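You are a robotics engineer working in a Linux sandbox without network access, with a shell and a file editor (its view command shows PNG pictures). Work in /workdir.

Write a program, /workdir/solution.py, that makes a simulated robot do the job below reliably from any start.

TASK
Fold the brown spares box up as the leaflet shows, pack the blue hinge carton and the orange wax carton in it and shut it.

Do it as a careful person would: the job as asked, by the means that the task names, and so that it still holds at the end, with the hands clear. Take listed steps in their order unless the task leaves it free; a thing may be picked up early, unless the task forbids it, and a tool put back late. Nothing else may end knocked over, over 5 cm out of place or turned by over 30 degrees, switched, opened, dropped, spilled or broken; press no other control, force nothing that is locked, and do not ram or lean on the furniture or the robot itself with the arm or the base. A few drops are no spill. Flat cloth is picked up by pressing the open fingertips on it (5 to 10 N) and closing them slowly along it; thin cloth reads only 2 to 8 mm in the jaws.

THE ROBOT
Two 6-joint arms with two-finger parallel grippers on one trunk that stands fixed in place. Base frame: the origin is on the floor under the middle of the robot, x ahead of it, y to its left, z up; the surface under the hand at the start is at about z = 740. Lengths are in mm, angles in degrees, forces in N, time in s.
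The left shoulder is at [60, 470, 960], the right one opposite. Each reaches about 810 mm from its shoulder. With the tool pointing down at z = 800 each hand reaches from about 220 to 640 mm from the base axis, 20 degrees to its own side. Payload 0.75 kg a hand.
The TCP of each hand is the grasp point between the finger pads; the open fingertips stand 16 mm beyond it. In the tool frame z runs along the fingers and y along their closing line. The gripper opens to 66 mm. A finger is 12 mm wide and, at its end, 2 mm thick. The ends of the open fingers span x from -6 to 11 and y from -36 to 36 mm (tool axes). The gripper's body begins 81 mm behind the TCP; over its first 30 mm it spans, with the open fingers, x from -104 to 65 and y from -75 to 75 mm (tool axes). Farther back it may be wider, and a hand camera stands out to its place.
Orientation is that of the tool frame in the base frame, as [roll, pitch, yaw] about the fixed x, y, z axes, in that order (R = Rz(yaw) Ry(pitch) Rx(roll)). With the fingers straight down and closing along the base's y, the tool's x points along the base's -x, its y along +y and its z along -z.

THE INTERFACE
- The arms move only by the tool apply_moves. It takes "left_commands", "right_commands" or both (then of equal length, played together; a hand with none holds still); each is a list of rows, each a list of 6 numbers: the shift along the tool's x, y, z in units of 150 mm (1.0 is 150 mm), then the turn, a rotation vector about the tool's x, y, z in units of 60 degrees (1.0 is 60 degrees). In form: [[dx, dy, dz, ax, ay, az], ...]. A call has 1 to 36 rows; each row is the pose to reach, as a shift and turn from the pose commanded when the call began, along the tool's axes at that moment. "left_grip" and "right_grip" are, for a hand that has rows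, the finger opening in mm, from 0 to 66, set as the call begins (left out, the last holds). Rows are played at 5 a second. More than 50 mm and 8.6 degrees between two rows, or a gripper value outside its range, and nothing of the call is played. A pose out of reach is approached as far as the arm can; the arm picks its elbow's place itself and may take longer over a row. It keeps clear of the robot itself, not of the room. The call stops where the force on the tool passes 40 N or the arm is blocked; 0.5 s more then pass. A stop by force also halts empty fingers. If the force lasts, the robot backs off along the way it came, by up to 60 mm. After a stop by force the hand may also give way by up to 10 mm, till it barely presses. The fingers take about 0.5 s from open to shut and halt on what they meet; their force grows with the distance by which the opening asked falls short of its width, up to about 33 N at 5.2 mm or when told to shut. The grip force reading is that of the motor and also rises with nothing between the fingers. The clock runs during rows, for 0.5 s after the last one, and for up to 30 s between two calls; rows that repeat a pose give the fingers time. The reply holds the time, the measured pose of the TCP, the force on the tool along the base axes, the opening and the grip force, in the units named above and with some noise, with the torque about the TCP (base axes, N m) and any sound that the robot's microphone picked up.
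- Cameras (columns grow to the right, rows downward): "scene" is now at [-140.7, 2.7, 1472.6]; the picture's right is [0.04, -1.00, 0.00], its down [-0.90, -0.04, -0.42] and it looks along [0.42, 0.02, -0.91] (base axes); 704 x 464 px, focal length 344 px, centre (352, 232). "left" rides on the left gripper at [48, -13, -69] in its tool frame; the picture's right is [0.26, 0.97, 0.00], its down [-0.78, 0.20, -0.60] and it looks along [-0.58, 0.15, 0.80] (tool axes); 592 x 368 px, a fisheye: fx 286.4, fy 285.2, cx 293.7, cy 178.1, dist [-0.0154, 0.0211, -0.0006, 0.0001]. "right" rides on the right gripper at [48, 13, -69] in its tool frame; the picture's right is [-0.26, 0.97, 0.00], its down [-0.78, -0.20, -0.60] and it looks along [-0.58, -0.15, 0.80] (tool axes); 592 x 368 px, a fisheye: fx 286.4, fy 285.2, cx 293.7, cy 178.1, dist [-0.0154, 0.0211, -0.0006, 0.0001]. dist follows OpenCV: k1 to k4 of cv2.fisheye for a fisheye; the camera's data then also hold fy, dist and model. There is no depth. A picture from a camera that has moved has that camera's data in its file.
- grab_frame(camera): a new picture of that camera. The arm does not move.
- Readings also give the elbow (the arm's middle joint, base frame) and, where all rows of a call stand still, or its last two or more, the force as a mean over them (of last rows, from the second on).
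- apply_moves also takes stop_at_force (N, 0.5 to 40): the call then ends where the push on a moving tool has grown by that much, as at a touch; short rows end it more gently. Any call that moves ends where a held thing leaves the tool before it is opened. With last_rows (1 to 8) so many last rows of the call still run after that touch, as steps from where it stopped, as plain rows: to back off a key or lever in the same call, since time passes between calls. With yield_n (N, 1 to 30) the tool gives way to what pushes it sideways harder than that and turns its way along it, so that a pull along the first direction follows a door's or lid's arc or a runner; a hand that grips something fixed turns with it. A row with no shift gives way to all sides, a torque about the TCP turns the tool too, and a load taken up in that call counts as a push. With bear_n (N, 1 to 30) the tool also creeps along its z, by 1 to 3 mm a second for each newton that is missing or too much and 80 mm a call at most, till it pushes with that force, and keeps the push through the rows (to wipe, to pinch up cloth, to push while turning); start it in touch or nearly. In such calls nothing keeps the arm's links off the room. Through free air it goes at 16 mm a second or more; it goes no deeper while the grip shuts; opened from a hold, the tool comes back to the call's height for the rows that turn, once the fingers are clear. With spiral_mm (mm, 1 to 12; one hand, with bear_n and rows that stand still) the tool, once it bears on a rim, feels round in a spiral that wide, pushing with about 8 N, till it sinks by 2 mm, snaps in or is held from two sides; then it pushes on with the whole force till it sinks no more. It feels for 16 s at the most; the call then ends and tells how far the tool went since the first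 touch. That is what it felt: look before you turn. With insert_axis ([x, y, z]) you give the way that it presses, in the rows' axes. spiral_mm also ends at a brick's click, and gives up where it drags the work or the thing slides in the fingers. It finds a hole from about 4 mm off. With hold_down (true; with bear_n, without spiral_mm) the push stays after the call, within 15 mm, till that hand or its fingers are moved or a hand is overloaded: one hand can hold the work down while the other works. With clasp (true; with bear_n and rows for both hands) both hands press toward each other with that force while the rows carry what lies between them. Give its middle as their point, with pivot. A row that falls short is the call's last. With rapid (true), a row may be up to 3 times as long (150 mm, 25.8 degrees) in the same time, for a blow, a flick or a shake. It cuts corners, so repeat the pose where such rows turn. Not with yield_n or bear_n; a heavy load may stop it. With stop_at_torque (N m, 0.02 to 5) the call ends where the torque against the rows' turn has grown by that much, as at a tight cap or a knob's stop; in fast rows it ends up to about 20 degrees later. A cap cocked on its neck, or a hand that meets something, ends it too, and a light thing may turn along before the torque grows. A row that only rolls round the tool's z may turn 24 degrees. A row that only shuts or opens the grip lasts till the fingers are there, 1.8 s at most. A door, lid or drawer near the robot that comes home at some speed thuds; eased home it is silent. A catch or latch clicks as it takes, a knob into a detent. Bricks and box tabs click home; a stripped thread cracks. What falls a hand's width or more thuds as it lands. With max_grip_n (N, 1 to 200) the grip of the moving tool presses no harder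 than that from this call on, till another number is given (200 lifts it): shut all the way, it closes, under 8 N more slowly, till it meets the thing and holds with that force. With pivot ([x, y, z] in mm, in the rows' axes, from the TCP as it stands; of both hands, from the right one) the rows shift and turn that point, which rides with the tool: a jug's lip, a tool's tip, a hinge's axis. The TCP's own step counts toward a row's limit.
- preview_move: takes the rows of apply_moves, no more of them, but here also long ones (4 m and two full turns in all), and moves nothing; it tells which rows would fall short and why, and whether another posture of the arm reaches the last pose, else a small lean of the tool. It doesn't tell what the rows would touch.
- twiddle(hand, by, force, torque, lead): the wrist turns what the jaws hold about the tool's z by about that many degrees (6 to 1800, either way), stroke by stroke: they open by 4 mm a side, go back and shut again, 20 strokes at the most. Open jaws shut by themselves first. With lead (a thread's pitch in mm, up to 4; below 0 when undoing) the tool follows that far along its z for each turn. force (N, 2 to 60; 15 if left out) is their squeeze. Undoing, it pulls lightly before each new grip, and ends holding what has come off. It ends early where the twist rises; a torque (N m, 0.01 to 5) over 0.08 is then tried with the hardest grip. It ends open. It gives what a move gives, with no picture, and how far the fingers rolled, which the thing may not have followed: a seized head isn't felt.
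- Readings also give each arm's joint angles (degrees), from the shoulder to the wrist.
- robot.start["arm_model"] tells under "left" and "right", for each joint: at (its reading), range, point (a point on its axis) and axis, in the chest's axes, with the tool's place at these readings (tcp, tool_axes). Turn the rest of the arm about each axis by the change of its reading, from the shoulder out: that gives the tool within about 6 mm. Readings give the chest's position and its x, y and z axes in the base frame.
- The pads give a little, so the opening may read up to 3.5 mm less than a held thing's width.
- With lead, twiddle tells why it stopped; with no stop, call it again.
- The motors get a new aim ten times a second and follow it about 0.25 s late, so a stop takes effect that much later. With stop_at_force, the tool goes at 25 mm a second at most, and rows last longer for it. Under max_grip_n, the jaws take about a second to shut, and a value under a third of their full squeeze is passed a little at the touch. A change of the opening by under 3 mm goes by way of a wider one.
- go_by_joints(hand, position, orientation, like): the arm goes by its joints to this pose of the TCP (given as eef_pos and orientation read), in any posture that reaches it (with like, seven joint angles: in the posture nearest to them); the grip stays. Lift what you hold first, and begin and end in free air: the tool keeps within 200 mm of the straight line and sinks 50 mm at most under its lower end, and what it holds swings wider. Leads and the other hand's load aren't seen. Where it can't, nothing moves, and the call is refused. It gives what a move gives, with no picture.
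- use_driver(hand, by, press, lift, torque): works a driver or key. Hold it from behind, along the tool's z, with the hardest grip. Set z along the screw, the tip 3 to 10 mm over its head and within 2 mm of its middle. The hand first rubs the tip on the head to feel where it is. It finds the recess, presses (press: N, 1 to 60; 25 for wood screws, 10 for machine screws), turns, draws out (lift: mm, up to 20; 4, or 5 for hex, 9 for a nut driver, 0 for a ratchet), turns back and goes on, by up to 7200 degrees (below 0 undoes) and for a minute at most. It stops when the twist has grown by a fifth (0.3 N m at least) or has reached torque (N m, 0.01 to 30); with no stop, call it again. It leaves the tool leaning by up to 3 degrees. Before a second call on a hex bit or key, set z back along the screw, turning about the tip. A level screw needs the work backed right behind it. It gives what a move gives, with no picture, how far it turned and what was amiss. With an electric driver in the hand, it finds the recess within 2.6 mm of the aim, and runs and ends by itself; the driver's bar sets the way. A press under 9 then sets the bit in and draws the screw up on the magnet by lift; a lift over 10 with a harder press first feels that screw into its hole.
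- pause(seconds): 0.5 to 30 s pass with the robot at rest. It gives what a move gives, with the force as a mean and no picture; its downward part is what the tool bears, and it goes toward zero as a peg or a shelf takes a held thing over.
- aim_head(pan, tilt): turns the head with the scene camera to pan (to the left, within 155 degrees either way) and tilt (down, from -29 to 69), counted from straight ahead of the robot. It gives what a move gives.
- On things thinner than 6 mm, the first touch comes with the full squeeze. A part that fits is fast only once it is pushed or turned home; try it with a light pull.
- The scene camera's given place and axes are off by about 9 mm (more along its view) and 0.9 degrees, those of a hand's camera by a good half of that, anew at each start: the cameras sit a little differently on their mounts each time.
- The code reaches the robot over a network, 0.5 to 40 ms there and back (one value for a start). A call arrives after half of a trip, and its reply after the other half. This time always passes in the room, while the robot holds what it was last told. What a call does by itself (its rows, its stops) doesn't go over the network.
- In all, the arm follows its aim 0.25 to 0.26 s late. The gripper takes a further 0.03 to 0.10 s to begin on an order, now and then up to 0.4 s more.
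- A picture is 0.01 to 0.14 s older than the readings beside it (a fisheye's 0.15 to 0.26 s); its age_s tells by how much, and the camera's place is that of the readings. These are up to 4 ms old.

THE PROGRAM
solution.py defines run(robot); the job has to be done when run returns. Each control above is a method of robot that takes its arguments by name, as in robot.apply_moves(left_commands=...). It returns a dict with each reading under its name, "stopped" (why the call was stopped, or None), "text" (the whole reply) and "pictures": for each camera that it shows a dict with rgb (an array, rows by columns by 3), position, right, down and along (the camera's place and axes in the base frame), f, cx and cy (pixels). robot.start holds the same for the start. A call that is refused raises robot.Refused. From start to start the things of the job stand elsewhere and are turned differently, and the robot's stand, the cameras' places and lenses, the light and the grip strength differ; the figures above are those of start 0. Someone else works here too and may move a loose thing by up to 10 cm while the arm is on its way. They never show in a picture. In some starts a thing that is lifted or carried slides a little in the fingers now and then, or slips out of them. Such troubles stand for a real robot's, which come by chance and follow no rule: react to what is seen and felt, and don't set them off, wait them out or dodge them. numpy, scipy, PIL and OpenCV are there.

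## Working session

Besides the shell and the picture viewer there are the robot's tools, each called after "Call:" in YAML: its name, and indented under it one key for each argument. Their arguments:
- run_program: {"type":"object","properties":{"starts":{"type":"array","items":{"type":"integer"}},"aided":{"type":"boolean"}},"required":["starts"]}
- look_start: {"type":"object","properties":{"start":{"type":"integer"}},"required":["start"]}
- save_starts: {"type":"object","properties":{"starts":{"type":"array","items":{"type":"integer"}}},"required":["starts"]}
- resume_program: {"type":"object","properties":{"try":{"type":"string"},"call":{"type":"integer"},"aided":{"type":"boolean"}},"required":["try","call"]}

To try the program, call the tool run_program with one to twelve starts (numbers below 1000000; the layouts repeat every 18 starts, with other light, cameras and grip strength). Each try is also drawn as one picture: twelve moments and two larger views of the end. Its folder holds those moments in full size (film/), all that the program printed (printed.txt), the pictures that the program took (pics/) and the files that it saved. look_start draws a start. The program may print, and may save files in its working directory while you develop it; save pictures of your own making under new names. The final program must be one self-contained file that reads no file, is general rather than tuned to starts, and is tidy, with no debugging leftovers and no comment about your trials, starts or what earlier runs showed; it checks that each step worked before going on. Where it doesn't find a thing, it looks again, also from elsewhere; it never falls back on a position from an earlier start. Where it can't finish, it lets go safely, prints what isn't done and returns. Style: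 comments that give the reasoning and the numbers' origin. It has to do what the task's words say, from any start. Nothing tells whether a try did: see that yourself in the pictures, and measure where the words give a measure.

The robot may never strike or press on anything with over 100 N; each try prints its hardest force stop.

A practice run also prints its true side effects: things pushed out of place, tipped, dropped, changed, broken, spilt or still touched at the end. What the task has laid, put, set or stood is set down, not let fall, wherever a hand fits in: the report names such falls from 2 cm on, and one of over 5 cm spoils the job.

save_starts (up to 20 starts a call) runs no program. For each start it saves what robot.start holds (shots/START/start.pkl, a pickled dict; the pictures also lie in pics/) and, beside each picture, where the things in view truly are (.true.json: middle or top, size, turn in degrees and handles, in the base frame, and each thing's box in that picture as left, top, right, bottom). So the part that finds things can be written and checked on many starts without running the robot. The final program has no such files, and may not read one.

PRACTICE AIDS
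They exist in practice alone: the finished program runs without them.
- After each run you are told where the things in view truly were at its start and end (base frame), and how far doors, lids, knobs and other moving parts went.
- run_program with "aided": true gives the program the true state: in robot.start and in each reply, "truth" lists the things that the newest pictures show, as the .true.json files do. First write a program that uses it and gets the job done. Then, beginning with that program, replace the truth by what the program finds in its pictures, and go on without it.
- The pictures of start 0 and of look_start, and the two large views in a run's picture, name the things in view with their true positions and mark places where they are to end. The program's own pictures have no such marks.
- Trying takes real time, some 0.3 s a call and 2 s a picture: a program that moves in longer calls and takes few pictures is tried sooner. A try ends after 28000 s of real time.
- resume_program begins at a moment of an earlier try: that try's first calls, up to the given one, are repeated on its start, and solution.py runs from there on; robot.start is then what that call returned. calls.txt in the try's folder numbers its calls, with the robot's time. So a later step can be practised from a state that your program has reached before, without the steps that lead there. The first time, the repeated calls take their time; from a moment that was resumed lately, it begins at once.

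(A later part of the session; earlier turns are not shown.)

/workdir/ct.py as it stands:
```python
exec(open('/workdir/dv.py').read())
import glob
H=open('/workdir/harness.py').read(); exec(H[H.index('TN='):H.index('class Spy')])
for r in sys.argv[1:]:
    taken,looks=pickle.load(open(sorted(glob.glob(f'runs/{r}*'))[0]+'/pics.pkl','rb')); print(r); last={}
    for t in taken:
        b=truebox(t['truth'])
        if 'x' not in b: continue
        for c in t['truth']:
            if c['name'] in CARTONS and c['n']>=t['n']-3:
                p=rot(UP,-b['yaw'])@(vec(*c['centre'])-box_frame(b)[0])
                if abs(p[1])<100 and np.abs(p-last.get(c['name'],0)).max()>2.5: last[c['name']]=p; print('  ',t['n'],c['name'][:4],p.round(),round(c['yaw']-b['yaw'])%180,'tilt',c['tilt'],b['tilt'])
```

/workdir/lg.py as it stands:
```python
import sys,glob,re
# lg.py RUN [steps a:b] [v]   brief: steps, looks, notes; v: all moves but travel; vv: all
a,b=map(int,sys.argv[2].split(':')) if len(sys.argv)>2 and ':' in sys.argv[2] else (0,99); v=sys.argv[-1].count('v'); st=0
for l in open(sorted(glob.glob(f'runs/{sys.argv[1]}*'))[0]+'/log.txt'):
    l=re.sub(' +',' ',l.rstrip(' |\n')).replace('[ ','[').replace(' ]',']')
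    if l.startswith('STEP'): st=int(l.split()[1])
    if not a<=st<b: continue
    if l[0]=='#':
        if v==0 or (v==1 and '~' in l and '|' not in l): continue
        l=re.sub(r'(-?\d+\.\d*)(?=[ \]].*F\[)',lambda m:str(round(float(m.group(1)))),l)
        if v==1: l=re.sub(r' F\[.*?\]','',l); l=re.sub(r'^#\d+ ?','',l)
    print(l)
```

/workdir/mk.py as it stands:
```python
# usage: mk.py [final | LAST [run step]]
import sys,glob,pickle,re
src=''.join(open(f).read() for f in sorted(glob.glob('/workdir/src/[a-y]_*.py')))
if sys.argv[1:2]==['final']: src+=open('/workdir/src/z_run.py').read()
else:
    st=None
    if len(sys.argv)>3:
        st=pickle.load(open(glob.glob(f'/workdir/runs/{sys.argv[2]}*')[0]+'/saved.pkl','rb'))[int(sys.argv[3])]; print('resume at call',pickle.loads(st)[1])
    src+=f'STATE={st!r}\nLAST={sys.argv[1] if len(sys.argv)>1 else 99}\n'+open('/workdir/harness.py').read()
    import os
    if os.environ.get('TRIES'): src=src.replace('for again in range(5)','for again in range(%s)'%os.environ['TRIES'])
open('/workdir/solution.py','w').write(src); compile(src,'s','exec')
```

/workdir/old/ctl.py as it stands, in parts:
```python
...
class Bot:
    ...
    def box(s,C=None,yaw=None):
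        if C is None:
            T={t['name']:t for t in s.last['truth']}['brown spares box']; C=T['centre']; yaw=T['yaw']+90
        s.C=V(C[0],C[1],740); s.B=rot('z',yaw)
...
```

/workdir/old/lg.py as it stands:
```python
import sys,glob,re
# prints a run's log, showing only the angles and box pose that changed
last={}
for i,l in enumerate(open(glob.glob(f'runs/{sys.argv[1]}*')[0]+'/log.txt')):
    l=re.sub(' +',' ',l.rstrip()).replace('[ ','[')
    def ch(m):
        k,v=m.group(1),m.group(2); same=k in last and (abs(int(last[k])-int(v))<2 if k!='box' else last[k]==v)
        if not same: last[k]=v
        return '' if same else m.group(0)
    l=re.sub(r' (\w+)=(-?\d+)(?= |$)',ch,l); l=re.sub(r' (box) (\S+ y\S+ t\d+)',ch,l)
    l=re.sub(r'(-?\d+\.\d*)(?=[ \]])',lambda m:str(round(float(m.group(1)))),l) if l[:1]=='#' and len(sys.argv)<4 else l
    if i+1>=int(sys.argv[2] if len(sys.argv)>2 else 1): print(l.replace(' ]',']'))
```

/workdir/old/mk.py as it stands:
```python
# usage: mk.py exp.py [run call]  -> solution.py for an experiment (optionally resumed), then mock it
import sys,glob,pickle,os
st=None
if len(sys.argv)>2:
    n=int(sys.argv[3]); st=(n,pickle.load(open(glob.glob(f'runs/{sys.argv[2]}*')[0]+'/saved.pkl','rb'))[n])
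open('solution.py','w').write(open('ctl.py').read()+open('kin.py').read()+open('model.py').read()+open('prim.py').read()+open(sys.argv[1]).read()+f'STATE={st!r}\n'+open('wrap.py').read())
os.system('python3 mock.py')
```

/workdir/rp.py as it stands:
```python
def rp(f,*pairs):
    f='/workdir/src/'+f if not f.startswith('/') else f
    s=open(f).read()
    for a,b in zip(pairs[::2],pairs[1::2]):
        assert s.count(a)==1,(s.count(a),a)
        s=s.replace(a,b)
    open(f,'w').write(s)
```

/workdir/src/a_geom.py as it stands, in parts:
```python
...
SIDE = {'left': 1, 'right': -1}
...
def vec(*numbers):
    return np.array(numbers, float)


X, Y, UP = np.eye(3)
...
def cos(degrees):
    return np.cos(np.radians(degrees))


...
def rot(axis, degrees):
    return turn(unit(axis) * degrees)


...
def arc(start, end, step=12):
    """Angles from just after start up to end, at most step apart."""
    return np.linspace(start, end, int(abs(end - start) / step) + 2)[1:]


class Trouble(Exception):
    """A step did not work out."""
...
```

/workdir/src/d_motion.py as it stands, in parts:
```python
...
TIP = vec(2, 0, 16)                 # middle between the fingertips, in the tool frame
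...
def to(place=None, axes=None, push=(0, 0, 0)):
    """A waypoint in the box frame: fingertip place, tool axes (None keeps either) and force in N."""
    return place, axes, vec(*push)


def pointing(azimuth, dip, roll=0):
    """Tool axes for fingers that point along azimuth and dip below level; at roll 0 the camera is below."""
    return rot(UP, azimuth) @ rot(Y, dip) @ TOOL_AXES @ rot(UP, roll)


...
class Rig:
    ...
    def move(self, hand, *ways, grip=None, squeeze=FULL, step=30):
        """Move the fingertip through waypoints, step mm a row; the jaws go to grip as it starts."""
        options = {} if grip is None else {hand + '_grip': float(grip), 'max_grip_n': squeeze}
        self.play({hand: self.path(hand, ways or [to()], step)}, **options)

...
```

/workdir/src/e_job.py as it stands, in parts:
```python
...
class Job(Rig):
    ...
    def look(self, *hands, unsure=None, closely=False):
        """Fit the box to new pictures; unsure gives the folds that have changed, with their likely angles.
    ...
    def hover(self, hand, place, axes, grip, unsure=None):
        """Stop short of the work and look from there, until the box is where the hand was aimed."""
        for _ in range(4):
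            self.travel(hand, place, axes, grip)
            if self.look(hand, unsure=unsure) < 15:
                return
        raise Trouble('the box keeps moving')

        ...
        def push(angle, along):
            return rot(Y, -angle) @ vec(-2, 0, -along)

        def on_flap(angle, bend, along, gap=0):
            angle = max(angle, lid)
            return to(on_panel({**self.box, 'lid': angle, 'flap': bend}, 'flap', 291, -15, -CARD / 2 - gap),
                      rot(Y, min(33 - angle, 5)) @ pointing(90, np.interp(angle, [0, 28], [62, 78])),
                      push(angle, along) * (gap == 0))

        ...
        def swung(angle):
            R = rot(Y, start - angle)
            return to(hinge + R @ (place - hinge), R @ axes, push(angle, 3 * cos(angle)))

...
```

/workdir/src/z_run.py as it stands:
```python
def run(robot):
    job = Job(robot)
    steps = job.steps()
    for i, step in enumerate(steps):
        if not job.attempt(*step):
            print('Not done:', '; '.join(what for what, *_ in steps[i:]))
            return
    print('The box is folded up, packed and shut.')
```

```bash
cd /workdir && for r in 3 9 10 11; do python3 lg.py 065_start$r 16:17 vv | cut -c1-200 | head -8; done; python3 lg.py 065_start5 15:19 v | cut -c1-180 | grep -v BYJ
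```

```text
STEP 16 fold the tuck flap after call 397 t=729
#398~stand_by:7 R[-77 -290 189] e[-1 -2 -1] F[10 3 -1] w66.0/0
#399~hover:3 L[-100 60 98] e[1 0 -1] F[-7 9 2] w43.9/0
LOOK25 #402 [422.7 -0.9 1.1] err [-0.1 -4.9 0.]
#403 clamp_front:11 L[-66 31 23] e[0 1 -1] F[-1 0 6] w43.9/0
#404 clamp_front:12 L[-64 32 23] e[3 2 -1] F[-2 4 6] w1.9/33 | x=426
#405 drag:8 L[-109 32 24] e[0 0 -1] F[9 -12 -7] w1.9/33 | x=381
#406 clamp_front:19 L[-67 31 23] e[-1 1 -2] F[8 -11 -1] w1.9/33
STEP 16 fold the tuck flap after call 394 t=726
#395~stand_by:7 R[-81 -288 189] e[-1 2 0] F[10 3 0] w66.0/0
#396~hover:3 L[-101 58 98] e[1 -2 -1] F[-7 10 2] w44.0/0
LOOK25 #399 [427.9 0.1 1.2] err [4.3 -0. 0.4]
#400 clamp_front:11 L[-65 29 24] e[1 -1 0] F[1 -2 6] w44.0/0
#401 clamp_front:12 L[-63 31 24] e[4 1 0] F[2 -2 7] w2.0/29 | x=427
#402 drag:8 L[-114 31 24] e[0 -2 0] F[8 -14 -7] w2.0/29 | x=376
#403 clamp_front:19 L[-67 30 23] e[-1 0 -2] F[8 -12 0] w2.0/29
STEP 16 fold the tuck flap after call 394 t=728
#395~stand_by:7 R[-80 -287 190] e[0 1 0] F[10 4 -2] w66.0/0
#396~hover:3 L[-102 60 99] e[-1 0 0] F[-6 10 1] w44.0/0
LOOK25 #399 [426.2 -1.4 0.5] err [4.8 0.4 0.7]
#400 clamp_front:11 L[-66 30 24] e[0 0 0] F[2 -2 5] w44.0/0
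#401 clamp_front:12 L[-66 30 24] e[1 0 0] F[-3 3 5] w1.9/33
#402 drag:8 L[-112 32 25] e[0 0 0] F[9 -13 -7] w1.9/33 | x=377 y=1
#403 clamp_front:19 L[-67 32 23] e[-1 2 -2] F[7 -10 -3] w1.9/33 | y=2
STEP 16 fold the tuck flap after call 430 t=759
#431~stand_by:7 R[-85 -291 189] e[-1 0 -1] F[9 3 -1] w66.0/0
#432~hover:3 L[-101 60 101] e[0 0 2] F[-8 9 1] w43.9/0
LOOK29 #435 [433.9 2. 0.2] err [6.5 5.6 -0.1]
#436 clamp_front:11 L[-66 32 25] e[1 2 1] F[1 -2 5] w43.9/0
#437 clamp_front:12 L[-66 32 24] e[0 2 0] F[-1 1 5] w2.0/27 | x=431
#438 drag:8 L[-119 28 24] e[1 0 -1] F[9 -12 -9] w2.0/26 | x=379 y=-7 yaw=1
#439 clamp_front:19 L[-65 31 24] e[1 1 -1] F[7 -10 0] w2.0/27
STEP 15 pack the orange wax carton after call 468 t=832
CARTON oran 101 [290.1 -292.5 89.8] ([285.0, -292.0, 749.0], -90.0, 0) ['0.97']
CARTON oran 102 [289.9 -290.3 90.] ([285.0, -292.0, 749.0], -90.0, 0) ['0.97']
pick:13 R[-139 -287 6] e[0 1 1] w65.9/0
pick:14 R[-139 -287 5] e[0 1 0] w44.3/18
CARTON oran 103 [289.3 -289.5 88.1] ([285.0, -292.0, 749.0], -90.0, 0) ['0.98']
SEAT [-1.4 -0.4 5.3]
pick:17 R[-140 -287 18] e[-1 1 -1] w44.3/17
LOOK32 #481 [425.3 -0.8 0.7] err [2.6 2.1 0.5]
STOP 482 stopped in row 10 (right hand): the held thing left the tool; the commanded pose is now th
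carry:4 R[-119 -268 18] e[-89 -84 -1] w30.0/0
PRINT Trying to pack the orange wax carton: stopped in row 10 (right hand): the held thing left the tool; the commanded pose is now the measured one
back_off:14 L[-73 292 190] e[0 0 0] w65.9/0
back_off:16 L[-73 292 190] e[0 0 0] w65.9/0
back_off:14 R[-120 -269 18] e[0 0 0] w45.9/0
back_off:16 R[-119 -268 109] e[1 1 0] w45.9/0
LOOK33 #495 [425.7 -1.2 0.7] err [3. 1.8 0.5]
CARTON oran 108 [322. -271.7 122.] ([317.0, -272.0, 749.0], -59.0, 0) ['0.97']
CARTON oran 109 [321.6 -271.7 121.3] ([317.0, -272.0, 749.0], -59.0, 0) ['0.99']
pick:13 R[-107 -269 5] e[0 0 0] w65.9/0
pick:14 R[-108 -270 3] e[0 -1 -2] w44.3/18
CARTON oran 110 [324.5 -272.1 115.4] ([316.0, -273.0, 749.0], -59.0, 0) ['0.94']
SEAT [1.5 -3.1 2.9]
pick:17 R[-110 -271 15] e[-2 -2 -4] w44.3/18
carry:4 R[-139 -288 18] e[1 -1 -1] w44.3/17
set_down:3 R[-141 -288 3] e[-1 -1 0] w44.3/18
set_down:7 R[-140 -288 2] e[0 0 -1] w52.1/0
set_down:8 R[-165 -287 102] e[0 0 -1] w52.1/0
CARTON oran 111 [288.1 -289.9 90.] ([284.0, -292.0, 749.0], -90.0, 0) ['0.97']
pick:13 R[-141 -286 5] e[0 1 0] w65.9/0
pick:14 R[-141 -286 4] e[0 1 -1] w44.3/18
CARTON oran 112 [286. -289.3 86.1] ([284.0, -292.0, 749.0], -90.0, 0) ['0.96']
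SEAT [-0.9 -1.9 3.7]
pick:17 R[-142 -287 17] e[0 0 -2] w44.3/18
LOOK34 #522 [425.3 -0.8 0.7] err [2.6 2.1 0.5]
carry:4 R[-30 -185 19] e[0 0 0] w44.3/18
LOOK35 #526 [425.9 -0.7 0.8] err [3.3 2.3 0.6]
CARTON oran 115 [404.8 -184.4 175.9] ([394.0, -188.0, 759.0], -179.0, 4) ['0.92']
SEAT [5.3 -1.4 6.6]
PRINT Trying to pack the orange wax carton: the orange wax carton has slid in the jaws
back_off:14 L[-68 291 192] e[0 0 0] w65.9/0
back_off:16 L[-68 291 192] e[0 0 0] w65.9/0
back_off:10 R[-30 -184 19] e[0 0 0] w44.3/18
carry:4 R[-139 -288 18] e[1 0 -1] w44.3/18
set_down:3 R[-138 -289 9] e[2 -1 5] w44.3/18
set_down:7 R[-140 -290 3] e[0 -2 0] w52.1/0
set_down:8 R[-164 -288 102] e[1 0 -2] w52.1/0
LOOK36 #544 [426.1 -1.2 0.6] err [3.5 1.7 0.3]
CARTON oran 119 [291.4 -290.8 90.4] ([287.0, -291.0, 749.0], 90.0, 0) ['0.97']
CARTON oran 120 [291.8 -290. 90.] ([287.0, -291.0, 749.0], 90.0, 0) ['0.97']
pick:13 R[-137 -287 5] e[0 1 0] w65.9/0
pick:14 R[-137 -287 4] e[0 0 -1] w44.3/18
CARTON oran 121 [289.7 -289.1 84.9] ([287.0, -291.0, 749.0], 90.0, 0) ['0.96']
SEAT [-0.1 -1.5 3.7]
pick:17 R[-139 -287 18] e[-1 0 -1] w44.3/18
LOOK37 #557 [425.2 -0.7 0.7] err [2.6 2.2 0.4]
carry:4 R[-30 -185 19] e[0 0 0] w44.3/18
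LOOK38 #561 [425.5 -0.6 0.7] err [2.9 2.4 0.5]
CARTON oran 124 [398.3 -183.9 179.6] ([393.0, -187.0, 764.0], 1.0, 2) ['0.97']
SEAT [-0.4 -1.6 4.9]
pack:24 R[3 -37 21] e[1 -3 0] w44.3/17
set_down:3 R[3 -35 8] e[1 -2 2] w44.3/18
set_down:7 R[3 -36 7] e[1 -2 0] w52.1/0
set_down:8 R[-23 -32 107] e[0 2 1] w52.1/0
CARTON oran 126 [429. -34.5 1.] ([426.0, -38.0, 752.0], 1.0, 0) ['0.97']
CARTON oran 126 [435.3 -37.6 5.] ([426.0, -38.0, 752.0], 1.0, 0) ['0.82']
STEP 16 fold the tuck flap after call 572 t=974
LOOK39 #577 [425. -0.3 1.1] err [2.4 2.7 0.9]
clamp_front:11 L[-67 31 24] e[-1 1 0] w44.0/0
clamp_front:12 L[-67 30 23] e[0 0 0] w1.9/29
drag:8 L[-110 31 24] e[1 -1 -1] w1.9/29 | x=379
clamp_front:19 L[-67 30 23] e[0 0 -2] w1.9/29
LOOK40 #584 [381.1 1.5 -0.3] err [3.7 2.5 -0.1] lid=2/-0 flap=2/-0
~fold_flap:12 R[80 -171 221] e[0 -1 1] w50.0/0 | x=376 y=0
fold_flap:13 R[77 -78 220] e[-3 2 -1] w50.0/0
fold_flap:14 R[79 -78 219] e[-1 2 -1] w2.2/15 | flap=2
fold_flap:15 R[52 -77 186] e[-3 3 2] w2.4/14 | flap=111 rw=-16
fold_flap:16 R[54 -77 208] e[-2 3 0] w2.2/14 | flap=62 rw=-6
fold_flap:17 R[60 -170 208] e[3 0 0] w30.2/0 | flap=56
LOOK41 #595 [379.1 4.4 0.2] err [2.7 3.2 -0.] lid=3/1 flap=53/56 rw=-6/-6
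STEP 17 fold the right wing after call 595 t=1019
fold_wing:18 R[88 -138 116] e[-1 2 0] w55.9/0
fold_wing:20 R[22 -128 110] e[-2 1 1] w55.6/0 | x=369 y=3 yaw=-8 back=91 lid=8 rw=27
fold_wing:20 R[35 -108 115] e[12 -8 0] w55.6/0 | x=377 y=13 yaw=-1 tilt=4 front=91 rw=39
fold_wing:20 R[59 -88 117] e[25 -19 2] w55.6/0 | x=382 y=22 yaw=4 tilt=2
fold_wing:22 R[70 -75 122] e[10 -8 -3] w11.6/0 | x=378 y=17 yaw=1 lid=5 rw=25
fold_wing:23 R[73 -88 126] e[28 -21 2] w64.8/0 | x=371 y=10 yaw=-2 tilt=4 lid=13 flap=53 rw=23
fold_wing:24 R[47 -189 148] e[2 -2 -1] w65.9/0 | tilt=0 lid=1 rw=17
LOOK42 #607 [372.5 12.6 -1.6] err [2.9 2.6 0.3] back=91/91 lid=1/1 rw=16/17
PRINT Trying to fold the right wing: the right wing fold stands at only 16 degrees
back_off:14 R[-15 -304 189] e[0 0 0] w65.9/0
back_off:16 R[-15 -304 189] e[0 0 0] w65.9/0
let_go:6 L[-66 18 23] e[0 0 0] w1.9/28 | yaw=-1
let_go:7 L[-100 46 96] e[1 -1 -2] w30.0/0
LOOK43 #621 [372.4 11.9 -1.] err [2.8 1.7 0.4] rw=21/17
LOOK44 #627 [372.8 12.9 -1.] err [3.2 2.7 0.3]
clamp_front:11 L[-66 31 23] e[0 1 -1] w43.7/0
clamp_front:12 L[-65 30 23] e[2 0 0] w1.9/29
drag:8 L[-60 17 24] e[0 1 -1] w1.9/29 | x=376 y=-3
clamp_front:19 L[-67 31 24] e[0 1 -1] w1.9/29
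LOOK45 #634 [378.5 -0.7 -0.3] err [2.3 2.3 0.7] lid=2/0 rw=23/17
fold_wing:18 R[79 -138 118] e[-2 1 1] w55.9/0
fold_wing:20 R[20 -124 111] e[-5 5 1] w55.6/0 | tilt=2 lid=9 rw=56
fold_wing:20 R[23 -97 116] e[-2 2 0] w55.9/0 | lid=-1 rw=95
fold_wing:20 R[38 -69 118] e[2 0 1] w56.2/0 | yaw=-1 tilt=0 lid=-2 rw=139
fold_wing:22 R[63 -68 123] e[1 -1 -2] w14.6/1 | back=88 lid=0 rw=160
fold_wing:23 R[46 -66 126] e[-1 1 1] w65.9/0 | rw=93
fold_wing:24 R[49 -186 150] e[2 1 0] w65.9/0 | rw=88
LOOK46 #646 [379.5 0.1 -0.5] err [2.3 3.5 -0.] back=88/88 lid=1/0 rw=89/88
STEP 18 fold the left wing after call 646 t=1113
let_go:6 L[-66 29 23] e[0 0 -2] w1.9/29
let_go:7 L[-100 59 98] e[1 -1 -2] w30.0/0
LOOK47 #655 [378.8 -1.7 -0.1] err [1.6 1.7 0.4]
clamp_front:11 R[-66 -31 24] e[1 -1 0] w44.0/0
clamp_front:12 R[-66 -30 24] e[0 0 0] w1.9/29
clamp_front:19 R[-66 -30 24] e[1 0 0] w1.9/29
LOOK48 #661 [377.6 -1.7 -0.5] err [0.8 1.7 -0.] lid=2/0 lw=5/-1
fold_wing:18 L[84 137 117] e[-3 -3 1] w55.9/0
fold_wing:20 L[20 125 110] e[-6 -3 0] w55.6/0 | tilt=3 lw=54 back=91 lid=9
fold_wing:20 L[22 97 114] e[-3 -3 -2] w55.9/0 | tilt=1 lw=95 lid=-0
fold_wing:20 L[38 68 117] e[3 0 0] w56.2/1 | lw=138 lid=-3
fold_wing:22 L[62 67 122] e[0 0 -2] w14.6/2 | lw=160 back=88 lid=0
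fold_wing:23 L[46 66 124] e[0 -1 0] w65.9/0 | lw=95
fold_wing:24 L[47 187 150] e[0 0 0] w65.9/0 | lw=90
LOOK49 #673 [379.4 -1.1 0.3] err [2.8 2.3 0.6] back=88/88 lid=1/0 lw=89/90
```

```bash
cd /workdir && python3 lg.py 061_start4 19:20 v | cut -c1-170 | grep -v -E "BYJ|back_off|let_go" | head -16; python3 lg.py 065_start5 10:12 v | cut -c1-170 | grep -v -E "BYJ|back_off|let_go"
```

```text
STEP 19 shut the lid after call 456 t=858
LOOK32 #466 [364.8 5.2 0.3] err [-2.6 7.2 1.1] lid=-1/-0 flap=54/56
press:10 L[-16 105 67] e[4 0 1] w0.0
shut_lid:22 R[50 -16 221] e[-3 -1 -2] w44.0
shut_lid:23 R[-11 -18 148] e[5 -3 -8] w59.5 | back=91 lid=17 flap=114
STOP 472 stopped in row 2 (right hand): the held thing left the tool; the commanded pose is now the
shut_lid:26 R[-4 -24 149] e[12 -9 -7] w33.6 | x=356 y=-6 yaw=-6 lid=14 flap=142
shut_lid:27 R[-29 -19 134] e[6 -4 1] w32.6 | x=353 yaw=-8 lid=30
~stand_by:7 L[-13 285 187] e[0 0 -3] w65.9 | x=335 yaw=-5 lid=24 flap=142
shut_lid:29 R[-62 -12 65] e[-5 3 -1] w34.4 | x=337 rw=89 lid=70 lw=89 flap=147
shut_lid:34 R[-13 -11 116] e[15 4 29] w38.4 | x=340 yaw=-5 lid=45 flap=144
shut_lid:35 R[-23 -11 97] e[6 4 9] w61.5 | x=343 lid=58 flap=126
shut_lid:36 R[-11 -12 95] e[21 3 31] w64.5 | x=344 tilt=12 lid=72 flap=123
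shut_lid:38 R[-24 -8 98] e[7 8 24] w64.8 | x=343 y=2 yaw=-4 tilt=0 lid=58
shut_lid:39 R[-31 -15 125] e[1 0 1] w60.1 | x=341 y=-4 yaw=-2 lid=45 flap=94
~stand_by:7 R[-14 -295 188] e[2 0 -2] w65.9 | x=345 y=-16 yaw=3 flap=86
STEP 10 raise the right wall after call 329 t=591
LOOK21 #333 [426. -0.3 0.1] err [3.2 2.7 0.1]
crank:12 R[-10 -179 3] e[-2 -2 0] w65.9/0
crank:14 R[-9 -179 3] e[-2 -1 0] w59.7/10
crank:15 R[-10 -178 3] e[-2 -1 0] w58.6/11 | ri=32
crank:18 R[-7 -177 53] e[1 0 0] w65.9/0 | ri=10
raise_side:10 R[-5 -237 1] e[1 -4 -1] w65.9/0
raise_side:12 R[-4 -212 63] e[1 4 2] w65.9/0 | x=424 ro=17 rt=10 ri=24
raise_side:14 R[-5 -105 85] e[1 1 0] w65.9/0 | rfe=90 ro=89 rt=5 ri=16 rbe=90
raise_side:17 R[-5 -77 66] e[1 7 5] w65.9/0 | rt=74 ri=24 back=84
raise_side:19 R[-4 -161 115] e[2 -1 0] w65.9/0 | rfe=86 ro=46 rt=35 ri=13 rbe=81
LOOK22 #346 [426.9 0.8 0.7] err [3.1 2.8 0.1] rfe=77/86 ro=46/46 ri=12/13
STEP 11 lock the right wall after call 346 t=624
lock_side:9 R[-6 -154 74] e[0 0 0] w28.1/0 | ro=48 rt=37
lock_side:10 R[-5 -87 63] e[1 -2 0] w27.8/0 | rfe=90 ro=90 rt=85 ri=23 rbe=90
lock_side:12 R[-4 -109 16] e[2 1 2] w27.8/3 | y=-0 yaw=1 rt=99 ri=60 back=86
lock_side:17 R[-6 -105 19] e[0 0 -5] w8.4/20 | rt=70 ri=110
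lock_side:18 R[-6 -105 19] e[0 0 -5] w8.4/19
lock_side:19 R[-6 -105 19] e[0 1 9] w8.4/20 | rt=73 ri=107
lock_side:17 R[-8 -106 19] e[-2 -1 -5] w8.4/20 | y=-2 yaw=0 rt=75 ri=105
lock_side:18 R[-8 -106 20] e[-2 -1 -4] w8.4/20
lock_side:19 R[-5 -105 18] e[1 1 8] w8.4/20 | yaw=1
lock_side:17 R[-8 -106 19] e[-2 -1 -5] w8.4/20 | rt=77 ri=103
lock_side:18 R[-8 -106 19] e[-2 -1 -5] w8.4/20
lock_side:19 R[-5 -105 18] e[1 1 8] w8.4/19
lock_side:22 R[-5 -107 8] e[1 -1 -2] w30.5/0 | ri=101
lock_side:23 R[-5 -105 89] e[1 1 -1] w30.5/0
PRINT Trying to lock the right wall: the tabs have not clicked home
LOOK23 #376 [428. 0.3 1.] err [3.3 2. 0.2] rfe=77/90 rbe=79/90 ro=40/90 rt=35/78 ri=72/101
LOOK24 #381 [425.7 0. 1.9] err [1. 1.8 1.] rfe=77/90 rbe=79/90 ro=40/90 rt=35/78 ri=72/101
clamp_front:11 L[-66 61 25] e[0 -1 1] w44.0/0
clamp_front:12 L[-66 61 24] e[0 -1 0] w1.9/29
clamp_front:19 L[-66 61 24] e[0 -1 0] w1.9/29
lock_side:9 R[-7 -153 72] e[-1 1 -2] w28.1/0
lock_side:10 R[-7 -90 57] e[-2 -5 -6] w28.1/0
NOTE 388 heard click, click
lock_side:12 R[-5 -109 14] e[1 1 0] w28.6/2 | rt=81 ri=98
lock_side:17 R[-9 -105 17] e[-3 0 -7] w8.4/29 | x=422 lo=1
lock_side:18 R[-9 -106 18] e[-3 -1 -6] w9.2/5 | yaw=0
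lock_side:19 R[-10 -105 5] e[-4 0 -5] w9.7/3
lock_side:22 R[-8 -109 4] e[-2 -3 -6] w30.5/0
lock_side:23 R[-5 -106 91] e[1 0 1] w30.5/0
~stand_by:7 R[-84 -285 189] e[1 2 -1] w65.6/0 | yaw=1
LOOK25 #397 [424.3 0.6 0.8] err [2.7 2.6 -0.] ro=95/90
```

```bash
cd /workdir && for r in 063_start12 063_start16 065_start3 065_start9 065_start10 065_start11 065_start5; do echo $r; python3 lg.py $r 11:14 v | grep -E "lock_side:(12|17|18|19)|heard" | sed -E 's/lock_side://; s/ e\[[^]]*\]//; s/NOTE [0-9]+ heard//' | tr '\n' ';' | cut -c1-900; echo; done
```

```text
063_start12
12 R[-3 -109 15] w29.2/3 | back=86 rt=99 ri=59;17 R[-5 -106 19] w8.3/27 | rt=70 ri=110;18 R[-6 -106 20] w9.2/5; click, click;19 R[-9 -106 4] w9.7/3 | rt=82 ri=98;12 L[-2 110 13] w29.5/4 | li=60;17 L[-5 107 17] w8.3/22 | yaw=2 li=109;18 L[-6 107 19] w9.2/5; click, click;19 L[-5 107 7] w9.4/6 | li=98;

063_start16
12 R[-5 -109 14] w29.0/3 | back=86 rt=99 ri=61;17 R[-7 -106 18] w8.4/24 | rt=70 ri=110;18 R[-7 -106 19] w9.1/4; click, click;19 R[-7 -106 7] w9.1/5 | rt=82 ri=98;12 L[-5 107 13] w31.7/2 | x=433 y=-2 lt=98 li=58;17 L[-8 105 16] w8.4/23 | lt=70 li=110;18 L[-8 105 17] w9.1/6; click, click;19 L[-8 106 7] w9.1/4 | lt=81 li=99;

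065_start3
12 R[-5 -109 13] w31.2/1 | rt=98 ri=58 back=86;17 R[-8 -106 18] w8.2/32 | yaw=1 rt=70 ri=110;18 R[-8 -106 19] w9.1/6; click, click;19 R[-8 -107 7] w9.4/4 | rt=82 ri=99;12 L[-2 110 14] w28.8/3 | lt=99 li=60;17 L[-5 107 18] w8.6/15 | lt=71 li=110;18 L[-5 107 18] w8.6/14; click, click;19 L[-5 106 16] w8.9/16 | lt=80 li=100;

065_start9
12 R[-6 -107 13] w29.0/3 | x=426 y=4 yaw=2 rt=98 ri=61 back=86;17 R[-10 -104 17] w8.4/20 | x=424 y=2 yaw=1 rt=70 ri=110;18 R[-10 -104 18] w8.4/20; click, click;19 R[-9 -104 14] w8.6/21 | rt=80 ri=100;12 L[-3 108 14] w29.0/4 | y=-2 li=60 lt=99;17 L[-7 106 18] w8.4/19 | y=0 li=110 lt=71;18 L[-7 106 18] w8.4/20; click, click;19 L[-7 105 16] w8.8/20 | li=100 lt=80;

065_start10
12 R[-4 -109 16] w31.3/1 | rt=98 ri=59;17 R[-8 -105 18] w8.4/27 | rt=71 ri=110;18 R[-8 -105 19] w9.0/6; click, click;19 R[-9 -106 6] w9.3/3 | rt=82 ri=98;12 L[-1 110 17] w29.1/5 | lt=99 li=58;17 L[-4 106 20] w8.1/30 | lt=71 li=109;18 L[-5 107 20] w9.0/6 | x=421 yaw=0; click, click;19 L[-6 107 7] w9.3/3 | lt=83 li=98;

065_start11
12 R[-7 -107 15] w27.7/6 | x=429 y=0 yaw=2 back=86 rt=98 ri=61;17 R[-9 -103 19] w8.6/16 | rt=70 ri=110;18 R[-10 -103 19] w8.6/16 | yaw=1; click, click;19 R[-10 -103 17] w8.6/16 | x=427 rt=80 ri=100;12 L[-1 110 16] w29.4/4 | lt=99 li=58;17 L[-3 107 20] w8.6/17 | lt=70 li=110;18 L[-4 107 21] w8.6/17; click, click;19 L[-3 107 19] w8.6/17 | lt=80 li=100;

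065_start5
12 R[-4 -109 16] w27.8/3 | y=-0 yaw=1 rt=99 ri=60 back=86;17 R[-6 -105 19] w8.4/20 | rt=70 ri=110;18 R[-6 -105 19] w8.4/19;19 R[-6 -105 19] w8.4/20 | rt=73 ri=107;17 R[-8 -106 19] w8.4/20 | y=-2 yaw=0 rt=75 ri=105;18 R[-8 -106 20] w8.4/20;19 R[-5 -105 18] w8.4/20 | yaw=1;17 R[-8 -106 19] w8.4/20 | rt=77 ri=103;18 R[-8 -106 19] w8.4/20;19 R[-5 -105 18] w8.4/19; click, click;12 R[-5 -109 14] w28.6/2 | rt=81 ri=98;17 R[-9 -105 17] w8.4/29 | x=422 lo=1;18 R[-9 -106 18] w9.2/5 | yaw=0;19 R[-10 -105 5] w9.7/3;12 L[-5 110 14] w27.8/8 | yaw=0 li=61;17 L[-5 105 18] w8.1/29 | li=110;18 L[-7 106 18] w8.9/5; click, click;19 L[-7 106 6] w9.5/3 | li=97;
```

```bash
cd /workdir && python3 - <<'E'
from rp import rp
rp('e_job.py',
"""        arm.tip, place, axes = TIP, vec(-66.5, v * s, 24), pointing(-90 * s, 75, 180)
        # The hand comes and goes by the front, since the bent flap overhangs the box.
        self.hover(hand, place + (-35, 30 * s, 75), axes, 44)
        self.move(hand, to(place + 50 * UP, axes), to(place))""",
"""        # The tips stay 10 mm above the packed cartons, and the hand comes and goes by the front,
        # since the bent flap overhangs the box.
        arm.tip, place, axes = TIP, vec(-66.5, v * s, 32), pointing(-90 * s, 75, 180)
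        self.hover(hand, place + (-35, 30 * s, 67), axes, 44)
        self.move(hand, to(place + 42 * UP, axes), to(place))""",
"to(place + 50 * UP), to(place + (-35, 30 * SIDE[hand], 75)), grip=30)","to(place + 42 * UP), to(place + (-35, 30 * SIDE[hand], 67)), grip=30)",
"""        for _ in range(3):
            # Rising while the jaws shut eases the tabs over the floor; a light grip then slides them home.
            self.move(hand, to(vec(-6, 105 * s, 24)), grip=0, step=3)
            self.move(hand, grip=0, squeeze=4)
""","""        for _ in range(5):
            # Rising while the jaws shut eases the tabs over the floor. Opened to the double wall's
            # thickness, the jaws then slide down it and take the tabs home.
            self.move(hand, to(vec(-6, 105 * s, 24)), grip=0, step=3)
            self.move(hand, grip=9.5)
""",
"""        if not self.clicks:
            raise Trouble('the tabs have not clicked home')
        self.box.update({top: 84, inner: 96, f'{hand} front ear': 90, f'{hand} back ear': 90})
""","""        self.box.update({outer: 90, top: 82, inner: 98, f'{hand} front ear': 90, f'{hand} back ear': 90})
        if not self.clicks:
            raise Trouble('the tabs have not clicked home')
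""",
"""        arm.tip = vec(4, 20, 16)
        self.move(hand, on_flap(28, 112, 5), grip=40)
        self.look('left', unsure={'lid': max(lid, 24), 'flap': 120})
""","""        self.look('left', unsure={'lid': max(lid, 26), 'flap': 116})
""",
"arm.tip = vec(4, -20, 16)","arm.tip = vec(4, -22, 16)",
"push(angle, 3 * cos(angle)))","push(angle, 5 * cos(angle)))",
"arc(start, 75, 5)","arc(start, 71, 5)",
"""        for tilt, opening in ((24, 40), (12, 47), (0, 58)):
""","""        self.move(hand, to(swung(76)[0], rot(Y, -22) @ pointing(90, 78), -2 * UP))
        for tilt, opening in ((11, 50), (0, 58)):
""")
E
python3 mock.py 99 3 | tail -12;  TRIES=2 python3 mk.py 99 065_start3 16
```

```text
  239 r fold_ears:24 rail-far -21 at [ 617. -228.  858.] d405-far -5 wrist-far -2
  271 r raise_side:17 HANDS 20
  284 r travel:13 stand_by:7 lock_side:25 f+-right inner 4
  309 l raise_side:17 HANDS 20
  322 l travel:13 stand_by:7 lock_side:25 f--left inner 4
  325 r let_go:6 stand_by:3 pack:10 f+-front 2 f--front -1
  343 l set_down:3 pack:26 f+-floor 8 f--floor 7
  344 l set_down:7 pack:26 f+-floor 8 f--blue 4 f--floor 7
  365 r set_down:3 pack:26 f+-floor 8 f--floor 8
  366 r set_down:7 pack:26 f+-oran 3 f+-floor 8 f--floor 8
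  378 l clamp_front:12 fold_flap:3 f--blue 15
layout 3 454 calls 114 pics 887 s
resume at call 397
```

Call:
resume_program:
  try: "065_start3"
  call: 397
  aided: true

```text
start 3: the program ran to its end; ended at 961 s after 126 calls; force stops 0; side effects: none; picture: runs/066_start3/film.png
truly, at the start (base frame, mm): brown spares box middle [304.0, 30.0, 741.0], turned -93.0 degrees; blue hinge carton middle [433.0, 365.0, 749.0], turned 136.0 degrees; brown spares box inside top [308.0, 30.0, 743.0], turned -93.0 degrees; orange wax carton middle [458.0, -264.0, 749.0], turned 51.0 degrees; brown spares box left wall top middle [314.0, 205.0, 741.0], turned to 0.0 degrees (shut 90.0, open 0.0); brown spares box left outer wall middle [312.0, 170.0, 741.0], turned to 0.0 degrees (shut 90.0, open 0.0); brown spares box left back ear middle [408.0, 159.0, 741.0], turned to 0.0 degrees (shut 90.0, open 0.0); brown spares box left inner wall middle [316.0, 239.0, 741.0], turned to 0.0 degrees (shut 90.0, open 0.0); brown spares box right outer wall middle [296.0, -110.0, 741.0], turned to 0.0 degrees (shut 90.0, open 0.0); brown spares box right back ear middle [392.0, -110.0, 741.0], turned to 0.0 degrees (shut 90.0, open 0.0); brown spares box right wall top middle [294.0, -144.0, 741.0], turned to 0.0 degrees (shut 90.0, open 0.0); brown spares box right inner wall middle [292.0, -179.0, 741.0], turned to 0.0 degrees (shut 90.0, open 0.0); brown spares box right front ear middle [199.0, -99.0, 741.0], turned to -0.0 degrees (shut 90.0, open 0.0); brown spares box left front ear middle [215.0, 170.0, 741.0], turned to -0.0 degrees (shut 90.0, open 0.0); brown spares box left lid wing middle [507.0, 139.0, 741.0], turned to 0.0 degrees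 (shut 90.0, open 0.0); brown spares box back wall middle [402.0, 24.0, 741.0], turned to -0.0 degrees (shut 90.0, open 0.0)
truly, at the end (base frame, mm): brown spares box middle [396.0, -10.0, 741.0], turned -78.0 degrees; blue hinge carton middle [389.0, 28.0, 752.0], turned -168.0 degrees; brown spares box inside top [400.0, -9.0, 743.0], turned -78.0 degrees; orange wax carton middle [410.0, -47.0, 752.0], turned 13.0 degrees; brown spares box right lid wing middle [416.0, -106.0, 831.0], turned to 88.2 degrees (shut 90.0, open 0.0); brown spares box right wall top middle [418.0, -113.0, 805.0], turned to 81.6 degrees (shut 90.0, open 0.0); brown spares box left lid wing middle [375.0, 85.0, 831.0], turned to 87.9 degrees (shut 90.0, open 0.0); brown spares box left wall top middle [374.0, 93.0, 805.0], turned to 80.2 degrees (shut 90.0, open 0.0); brown spares box right outer wall middle [419.0, -116.0, 773.0], turned to 89.6 degrees (shut 90.0, open 0.0); brown spares box right inner wall middle [417.0, -109.0, 774.0], turned to 97.7 degrees (shut 90.0, open 0.0); brown spares box left outer wall middle [373.0, 96.0, 773.0], turned to 89.6 degrees (shut 90.0, open 0.0); brown spares box left inner wall middle [374.0, 89.0, 775.0], turned to 99.1 degrees (shut 90.0, open 0.0); brown spares box tuck flap middle [343.0, -22.0, 873.0], turned to 78.1 degrees (shut 90.0, open 0.0); brown spares box lid middle [412.0, -7.0, 847.0], turned to 47.4 degrees (shut 90.0, open 0.0); brown spares box front wall middle [331.0, -24.0, 773.0], turned to 91.0 degrees (shut 90.0, open 0.0)
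truly, parts that move: brown spares box left wall top turns from 90 (shut) to 0 (open) degrees: 0 at the start, -0.8 to 99.1 on the way, 80.2 at the end; brown spares box left outer wall turns from 90 (shut) to 0 (open) degrees: 0 at the start, -0.2 to 90.4 on the way, 89.6 at the end; brown spares box left back ear turns from 90 (shut) to 0 (open) degrees: 0 at the start, -77 to 145 on the way, 89.6 at the end; brown spares box left inner wall turns from 90 (shut) to 0 (open) degrees: 0 at the start, 0 to 109.5 on the way, 99.1 at the end; brown spares box right outer wall turns from 90 (shut) to 0 (open) degrees: 0 at the start, -1.4 to 90.4 on the way, 89.6 at the end; brown spares box right back ear turns from 90 (shut) to 0 (open) degrees: 0 at the start, -77 to 144.3 on the way, 89.6 at the end; brown spares box right wall top turns from 90 (shut) to 0 (open) degrees: 0 at the start, -0.8 to 98.2 on the way, 81.6 at the end; brown spares box right inner wall turns from 90 (shut) to 0 (open) degrees: 0 at the start, 0 to 110.1 on the way, 97.7 at the end
Trying to shut the lid: the lid fold stands at only 65 degrees
Trying to shut the lid: the flap fold stands at only 75 degrees
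gave up shut the lid
```

```bash
cd /workdir && python3 lg.py 066 16:20 v | cut -c1-170 | grep -v -E "BYJ|back_off|let_go"; python3 ct.py 066
```

```text
STEP 16 fold the tuck flap after call 397 t=729
~stand_by:7 R[-78 -290 189] e[-1 -2 -1] w66.0/0 | x=423 y=4 yaw=1 lt=80 rt=82 lfe=90 rfe=90 lo=90 ro=90 li=100 ri=98 lbe=90 rbe=90
~hover:3 L[-100 60 98] e[1 0 -2] w43.9/0 | front=89 lid=-2 back=86
LOOK0 #402 [422.9 -0.9 1.1] err [0.2 -4.8 0.2]
clamp_front:12 L[-68 32 28] e[-1 2 -4] w43.9/0
clamp_front:13 L[-67 31 28] e[-1 2 -4] w1.9/33
drag:8 L[-110 33 30] e[-1 0 -3] w1.9/33 | x=379 yaw=-0
clamp_front:20 L[-69 33 29] e[-3 3 -4] w1.9/33
LOOK1 #409 [376.9 0.6 -0.8] err [-0.9 -5. -0.3] lid=-1/-2 flap=2/999
~fold_flap:12 R[89 -170 221] e[1 0 1] w49.9/0 | x=377 y=7
fold_flap:13 R[85 -79 222] e[-3 1 2] w49.9/0
fold_flap:14 R[87 -78 221] e[-1 2 1] w2.2/17 | flap=2
fold_flap:15 R[57 -76 186] e[-4 4 1] w2.4/15 | rw=-13 flap=110
fold_flap:16 R[61 -77 209] e[-3 3 0] w2.2/15 | rw=-1 flap=62
fold_flap:17 R[66 -171 206] e[2 -1 -2] w30.2/0
~stand_by:7 R[-22 -291 190] e[1 0 0] w66.0/0 | flap=55
LOOK2 #420 [376.5 3.2 -0.3] err [-0.7 -4.8 -0.3] lid=1/-1 flap=53/55 rw=0/-1
STEP 17 fold the right wing after call 420 t=774
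fold_wing:18 R[91 -138 116] e[-1 2 1] w55.9/0
fold_wing:20 R[20 -125 109] e[-6 3 -2] w55.7/0 | x=372 y=4 yaw=-2 rw=57 lid=4 back=91
fold_wing:20 R[25 -98 115] e[-1 1 -2] w55.9/0 | x=375 y=8 yaw=0 rw=92 lid=-1
fold_wing:20 R[40 -68 119] e[4 0 1] w56.2/1 | x=378 y=10 yaw=1 rw=134 lid=-3
fold_wing:22 R[65 -71 120] e[2 -4 -5] w10.8/4 | rw=164 lid=-1
fold_wing:23 R[49 -67 123] e[1 0 -2] w65.8/0 | rw=100
fold_wing:24 R[50 -189 148] e[2 -2 -2] w65.8/0 | rw=87
LOOK3 #432 [377.6 5.1 -0.1] err [0.4 -4.5 -0.6] back=90/90 lid=-2/-2 rw=88/87
STEP 18 fold the left wing after call 432 t=797
LOOK4 #441 [378.2 0.8 0.] err [-0.4 -5. -0.3]
clamp_front:12 R[-68 -29 31] e[-1 1 -1] w43.7/0
clamp_front:13 R[-68 -29 30] e[-1 1 -2] w1.9/34
clamp_front:20 R[-68 -29 30] e[-1 1 -2] w1.9/34
LOOK5 #447 [376.7 1. 0.] err [-0.9 -4.6 -0.3] lid=-0/-2 lw=1/0
fold_wing:18 L[81 138 117] e[-2 -1 0] w55.7/0
fold_wing:20 L[22 125 112] e[-5 -3 0] w55.4/0 | tilt=3 lw=54 front=91 lid=8
fold_wing:20 L[23 96 117] e[-3 -3 -1] w55.9/0 | tilt=1 lw=96 lid=-2
fold_wing:20 L[41 70 118] e[3 1 0] w55.9/0 | lw=140
fold_wing:22 L[63 68 123] e[-2 1 -2] w12.0/1 | lw=163 lid=1 back=88
fold_wing:23 L[48 66 125] e[-1 -1 0] w66.0/0 | lw=93
fold_wing:24 L[49 186 150] e[0 -1 0] w66.0/0 | lw=88
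LOOK6 #459 [377.1 2.2 0.2] err [-0.5 -3.6 -0.1] back=87/88 lid=1/-0 lw=89/88
STEP 19 shut the lid after call 459 t=849
LOOK7 #468 [376.7 1.6 0.4] err [-0.9 -4.2 0.1] lid=-0/-0 flap=54/55
tuck_flap:18 R[57 -14 224] e[-1 1 1] w43.9/0
tuck_flap:20 R[-15 -16 149] e[3 -1 -5] w44.6/1 | x=376 lid=24 back=91 flap=120
LOOK8 #474 [373.8 0.4 -0.3] err [-0. -4. -0.2] lid=23/23 flap=124/125
tuck_flap:32 R[-13 -17 91] e[2 -2 -2] w44.6/4 | x=360 y=2 yaw=-2 lid=67 flap=138
tuck_flap:35 R[-13 -15 89] e[4 0 4] w45.1/5 | y=4 lid=69
tuck_flap:38 R[-13 -13 89] e[4 2 4] w52.3/8 | flap=129
tuck_flap:38 R[-11 -14 91] e[6 1 5] w60.0/5 | lid=67 flap=116
LOOK9 #481 [359.6 0.2 -2.3] err [0. -3.8 -0.5] lid=65/67 flap=112/116
PRINT Trying to shut the lid: the lid fold stands at only 65 degrees
~stand_by:7 R[2 -290 188] e[0 0 -2] w66.0/0 | x=374 y=-10 yaw=7 lid=40 flap=79
LOOK10 #494 [373.9 -14.9 7.1] err [-0.1 -4.5 -0.3] lid=37/40 flap=80/79
LOOK11 #500 [374. -15. 7.1] err [-0. -4.7 -0.4] lid=37/40 flap=81/79
tuck_flap:18 R[-53 -13 158] e[1 2 0] w43.9/0
tuck_flap:20 R[-28 -21 130] e[4 -6 -10] w44.2/1 | x=398 y=-8 yaw=13 lid=48 flap=87
LOOK12 #506 [397.8 -11.4 12.6] err [-0.1 -4. -0.8] lid=46/48 flap=89/88
tuck_flap:32 R[-28 -24 97] e[2 -3 -1] w44.2/1 | x=400 lid=71
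tuck_flap:35 R[-31 -22 88] e[2 -1 -2] w44.2/0 | rw=89 lid=77 flap=79
tuck_flap:38 R[-30 -23 88] e[3 -2 -1] w50.4/1
tuck_flap:38 R[-29 -23 88] e[4 -2 -1] w58.6/1
LOOK13 #513 [401.2 -11.5 13.2] err [2.3 -4.6 -0.1] lid=74/76 flap=75/78
PRINT Trying to shut the lid: the flap fold stands at only 75 degrees
~stand_by:7 R[-114 -259 188] e[0 0 -2] w66.0/0 | y=-10 lid=47
PRINT gave up shut the lid
066
   401 blue [ 2. 37. 12.] 0 tilt 0 0
   401 oran [  6. -36.  12.] 1 tilt 0 0
```

```bash
cd /workdir && sed -n '458,461p' runs/066_start3/calls.txt | cut -c1-100; wc -l runs/066_start3/calls.txt; cp src/e_job.py /tmp/e_job.bak; python3 - <<'E'
from rp import rp
rp('e_job.py',
"""        self.move(hand, *map(swung, arc(start, 71, 5)))
""","""        for a in arc(start, 71, 6): self.move(hand, swung(a))
""",
"""        self.move(hand, on_flap(14, flap + 10, 2), on_flap(22, 90, 5), on_flap(28, 112, 7), step=12)
""","""        for w in (on_flap(14, flap + 10, 2), on_flap(22, 90, 5), on_flap(28, 112, 7)): self.move(hand, w, step=12)
""")
E
TRIES=1 python3 mk.py 99 066_start3 19
```

```text
458 849.2 s grab_frame
459 849.6 s grab_frame
460 858.6 s apply_moves
461 859.4 s apply_moves
523 runs/066_start3/calls.txt
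resume at call 459
```

Call:
resume_program:
  try: "066_start3"
  call: 459
  aided: true

```text
start 3: the program ran to its end; ended at 933 s after 40 calls; force stops 0; side effects: none; picture: runs/067_start3/film.png
truly, at the start (base frame, mm): brown spares box middle [304.0, 30.0, 741.0], turned -93.0 degrees; blue hinge carton middle [433.0, 365.0, 749.0], turned 136.0 degrees; brown spares box inside top [308.0, 30.0, 743.0], turned -93.0 degrees; orange wax carton middle [458.0, -264.0, 749.0], turned 51.0 degrees; brown spares box left wall top middle [314.0, 205.0, 741.0], turned to 0.0 degrees (shut 90.0, open 0.0); brown spares box left outer wall middle [312.0, 170.0, 741.0], turned to 0.0 degrees (shut 90.0, open 0.0); brown spares box left back ear middle [408.0, 159.0, 741.0], turned to 0.0 degrees (shut 90.0, open 0.0); brown spares box left inner wall middle [316.0, 239.0, 741.0], turned to 0.0 degrees (shut 90.0, open 0.0); brown spares box right outer wall middle [296.0, -110.0, 741.0], turned to 0.0 degrees (shut 90.0, open 0.0); brown spares box right back ear middle [392.0, -110.0, 741.0], turned to 0.0 degrees (shut 90.0, open 0.0); brown spares box right wall top middle [294.0, -144.0, 741.0], turned to 0.0 degrees (shut 90.0, open 0.0); brown spares box right inner wall middle [292.0, -179.0, 741.0], turned to 0.0 degrees (shut 90.0, open 0.0); brown spares box right front ear middle [199.0, -99.0, 741.0], turned to -0.0 degrees (shut 90.0, open 0.0); brown spares box left front ear middle [215.0, 170.0, 741.0], turned to -0.0 degrees (shut 90.0, open 0.0); brown spares box left lid wing middle [507.0, 139.0, 741.0], turned to 0.0 degrees (shut 90.0, open 0.0); brown spares box back wall middle [402.0, 24.0, 741.0], turned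 to -0.0 degrees (shut 90.0, open 0.0)
truly, at the end (base frame, mm): brown spares box right wall top middle [364.0, -102.0, 805.0], turned to 81.6 degrees (shut 90.0, open 0.0); brown spares box left wall top middle [368.0, 108.0, 805.0], turned to 80.2 degrees (shut 90.0, open 0.0); brown spares box right outer wall middle [364.0, -105.0, 773.0], turned to 89.6 degrees (shut 90.0, open 0.0); brown spares box left outer wall middle [368.0, 111.0, 773.0], turned to 89.6 degrees (shut 90.0, open 0.0); brown spares box right inner wall middle [365.0, -98.0, 774.0], turned to 97.7 degrees (shut 90.0, open 0.0); brown spares box left inner wall middle [368.0, 104.0, 775.0], turned to 99.1 degrees (shut 90.0, open 0.0); brown spares box lid middle [366.0, 3.0, 802.0], turned to 90.8 degrees (shut 90.0, open 0.0); brown spares box front wall middle [299.0, 4.0, 773.0], turned to 89.1 degrees (shut 90.0, open 0.0)
truly, parts that move: brown spares box left wall top turns from 90 (shut) to 0 (open) degrees: 0 at the start, 0 to 80.2 on the way, 80.2 at the end; brown spares box left outer wall turns from 90 (shut) to 0 (open) degrees: 0 at the start, 0 to 89.7 on the way, 89.6 at the end; brown spares box left back ear turns from 90 (shut) to 0 (open) degrees: 0 at the start, 0 to 89.6 on the way, 89.6 at the end; brown spares box left inner wall turns from 90 (shut) to 0 (open) degrees: 0 at the start, 0 to 99.6 on the way, 99.1 at the end; brown spares box right outer wall turns from 90 (shut) to 0 (open) degrees: 0 at the start, 0 to 89.6 on the way, 89.6 at the end; brown spares box right back ear turns from 90 (shut) to 0 (open) degrees: 0 at the start, 0 to 89.6 on the way, 89.6 at the end; brown spares box right wall top turns from 90 (shut) to 0 (open) degrees: 0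 at the start, 0 to 81.6 on the way, 81.6 at the end; brown spares box right inner wall turns from 90 (shut) to 0 (open) degrees: 0 at the start, 0 to 97.8 on the way, 97.7 at the end
DONE
```

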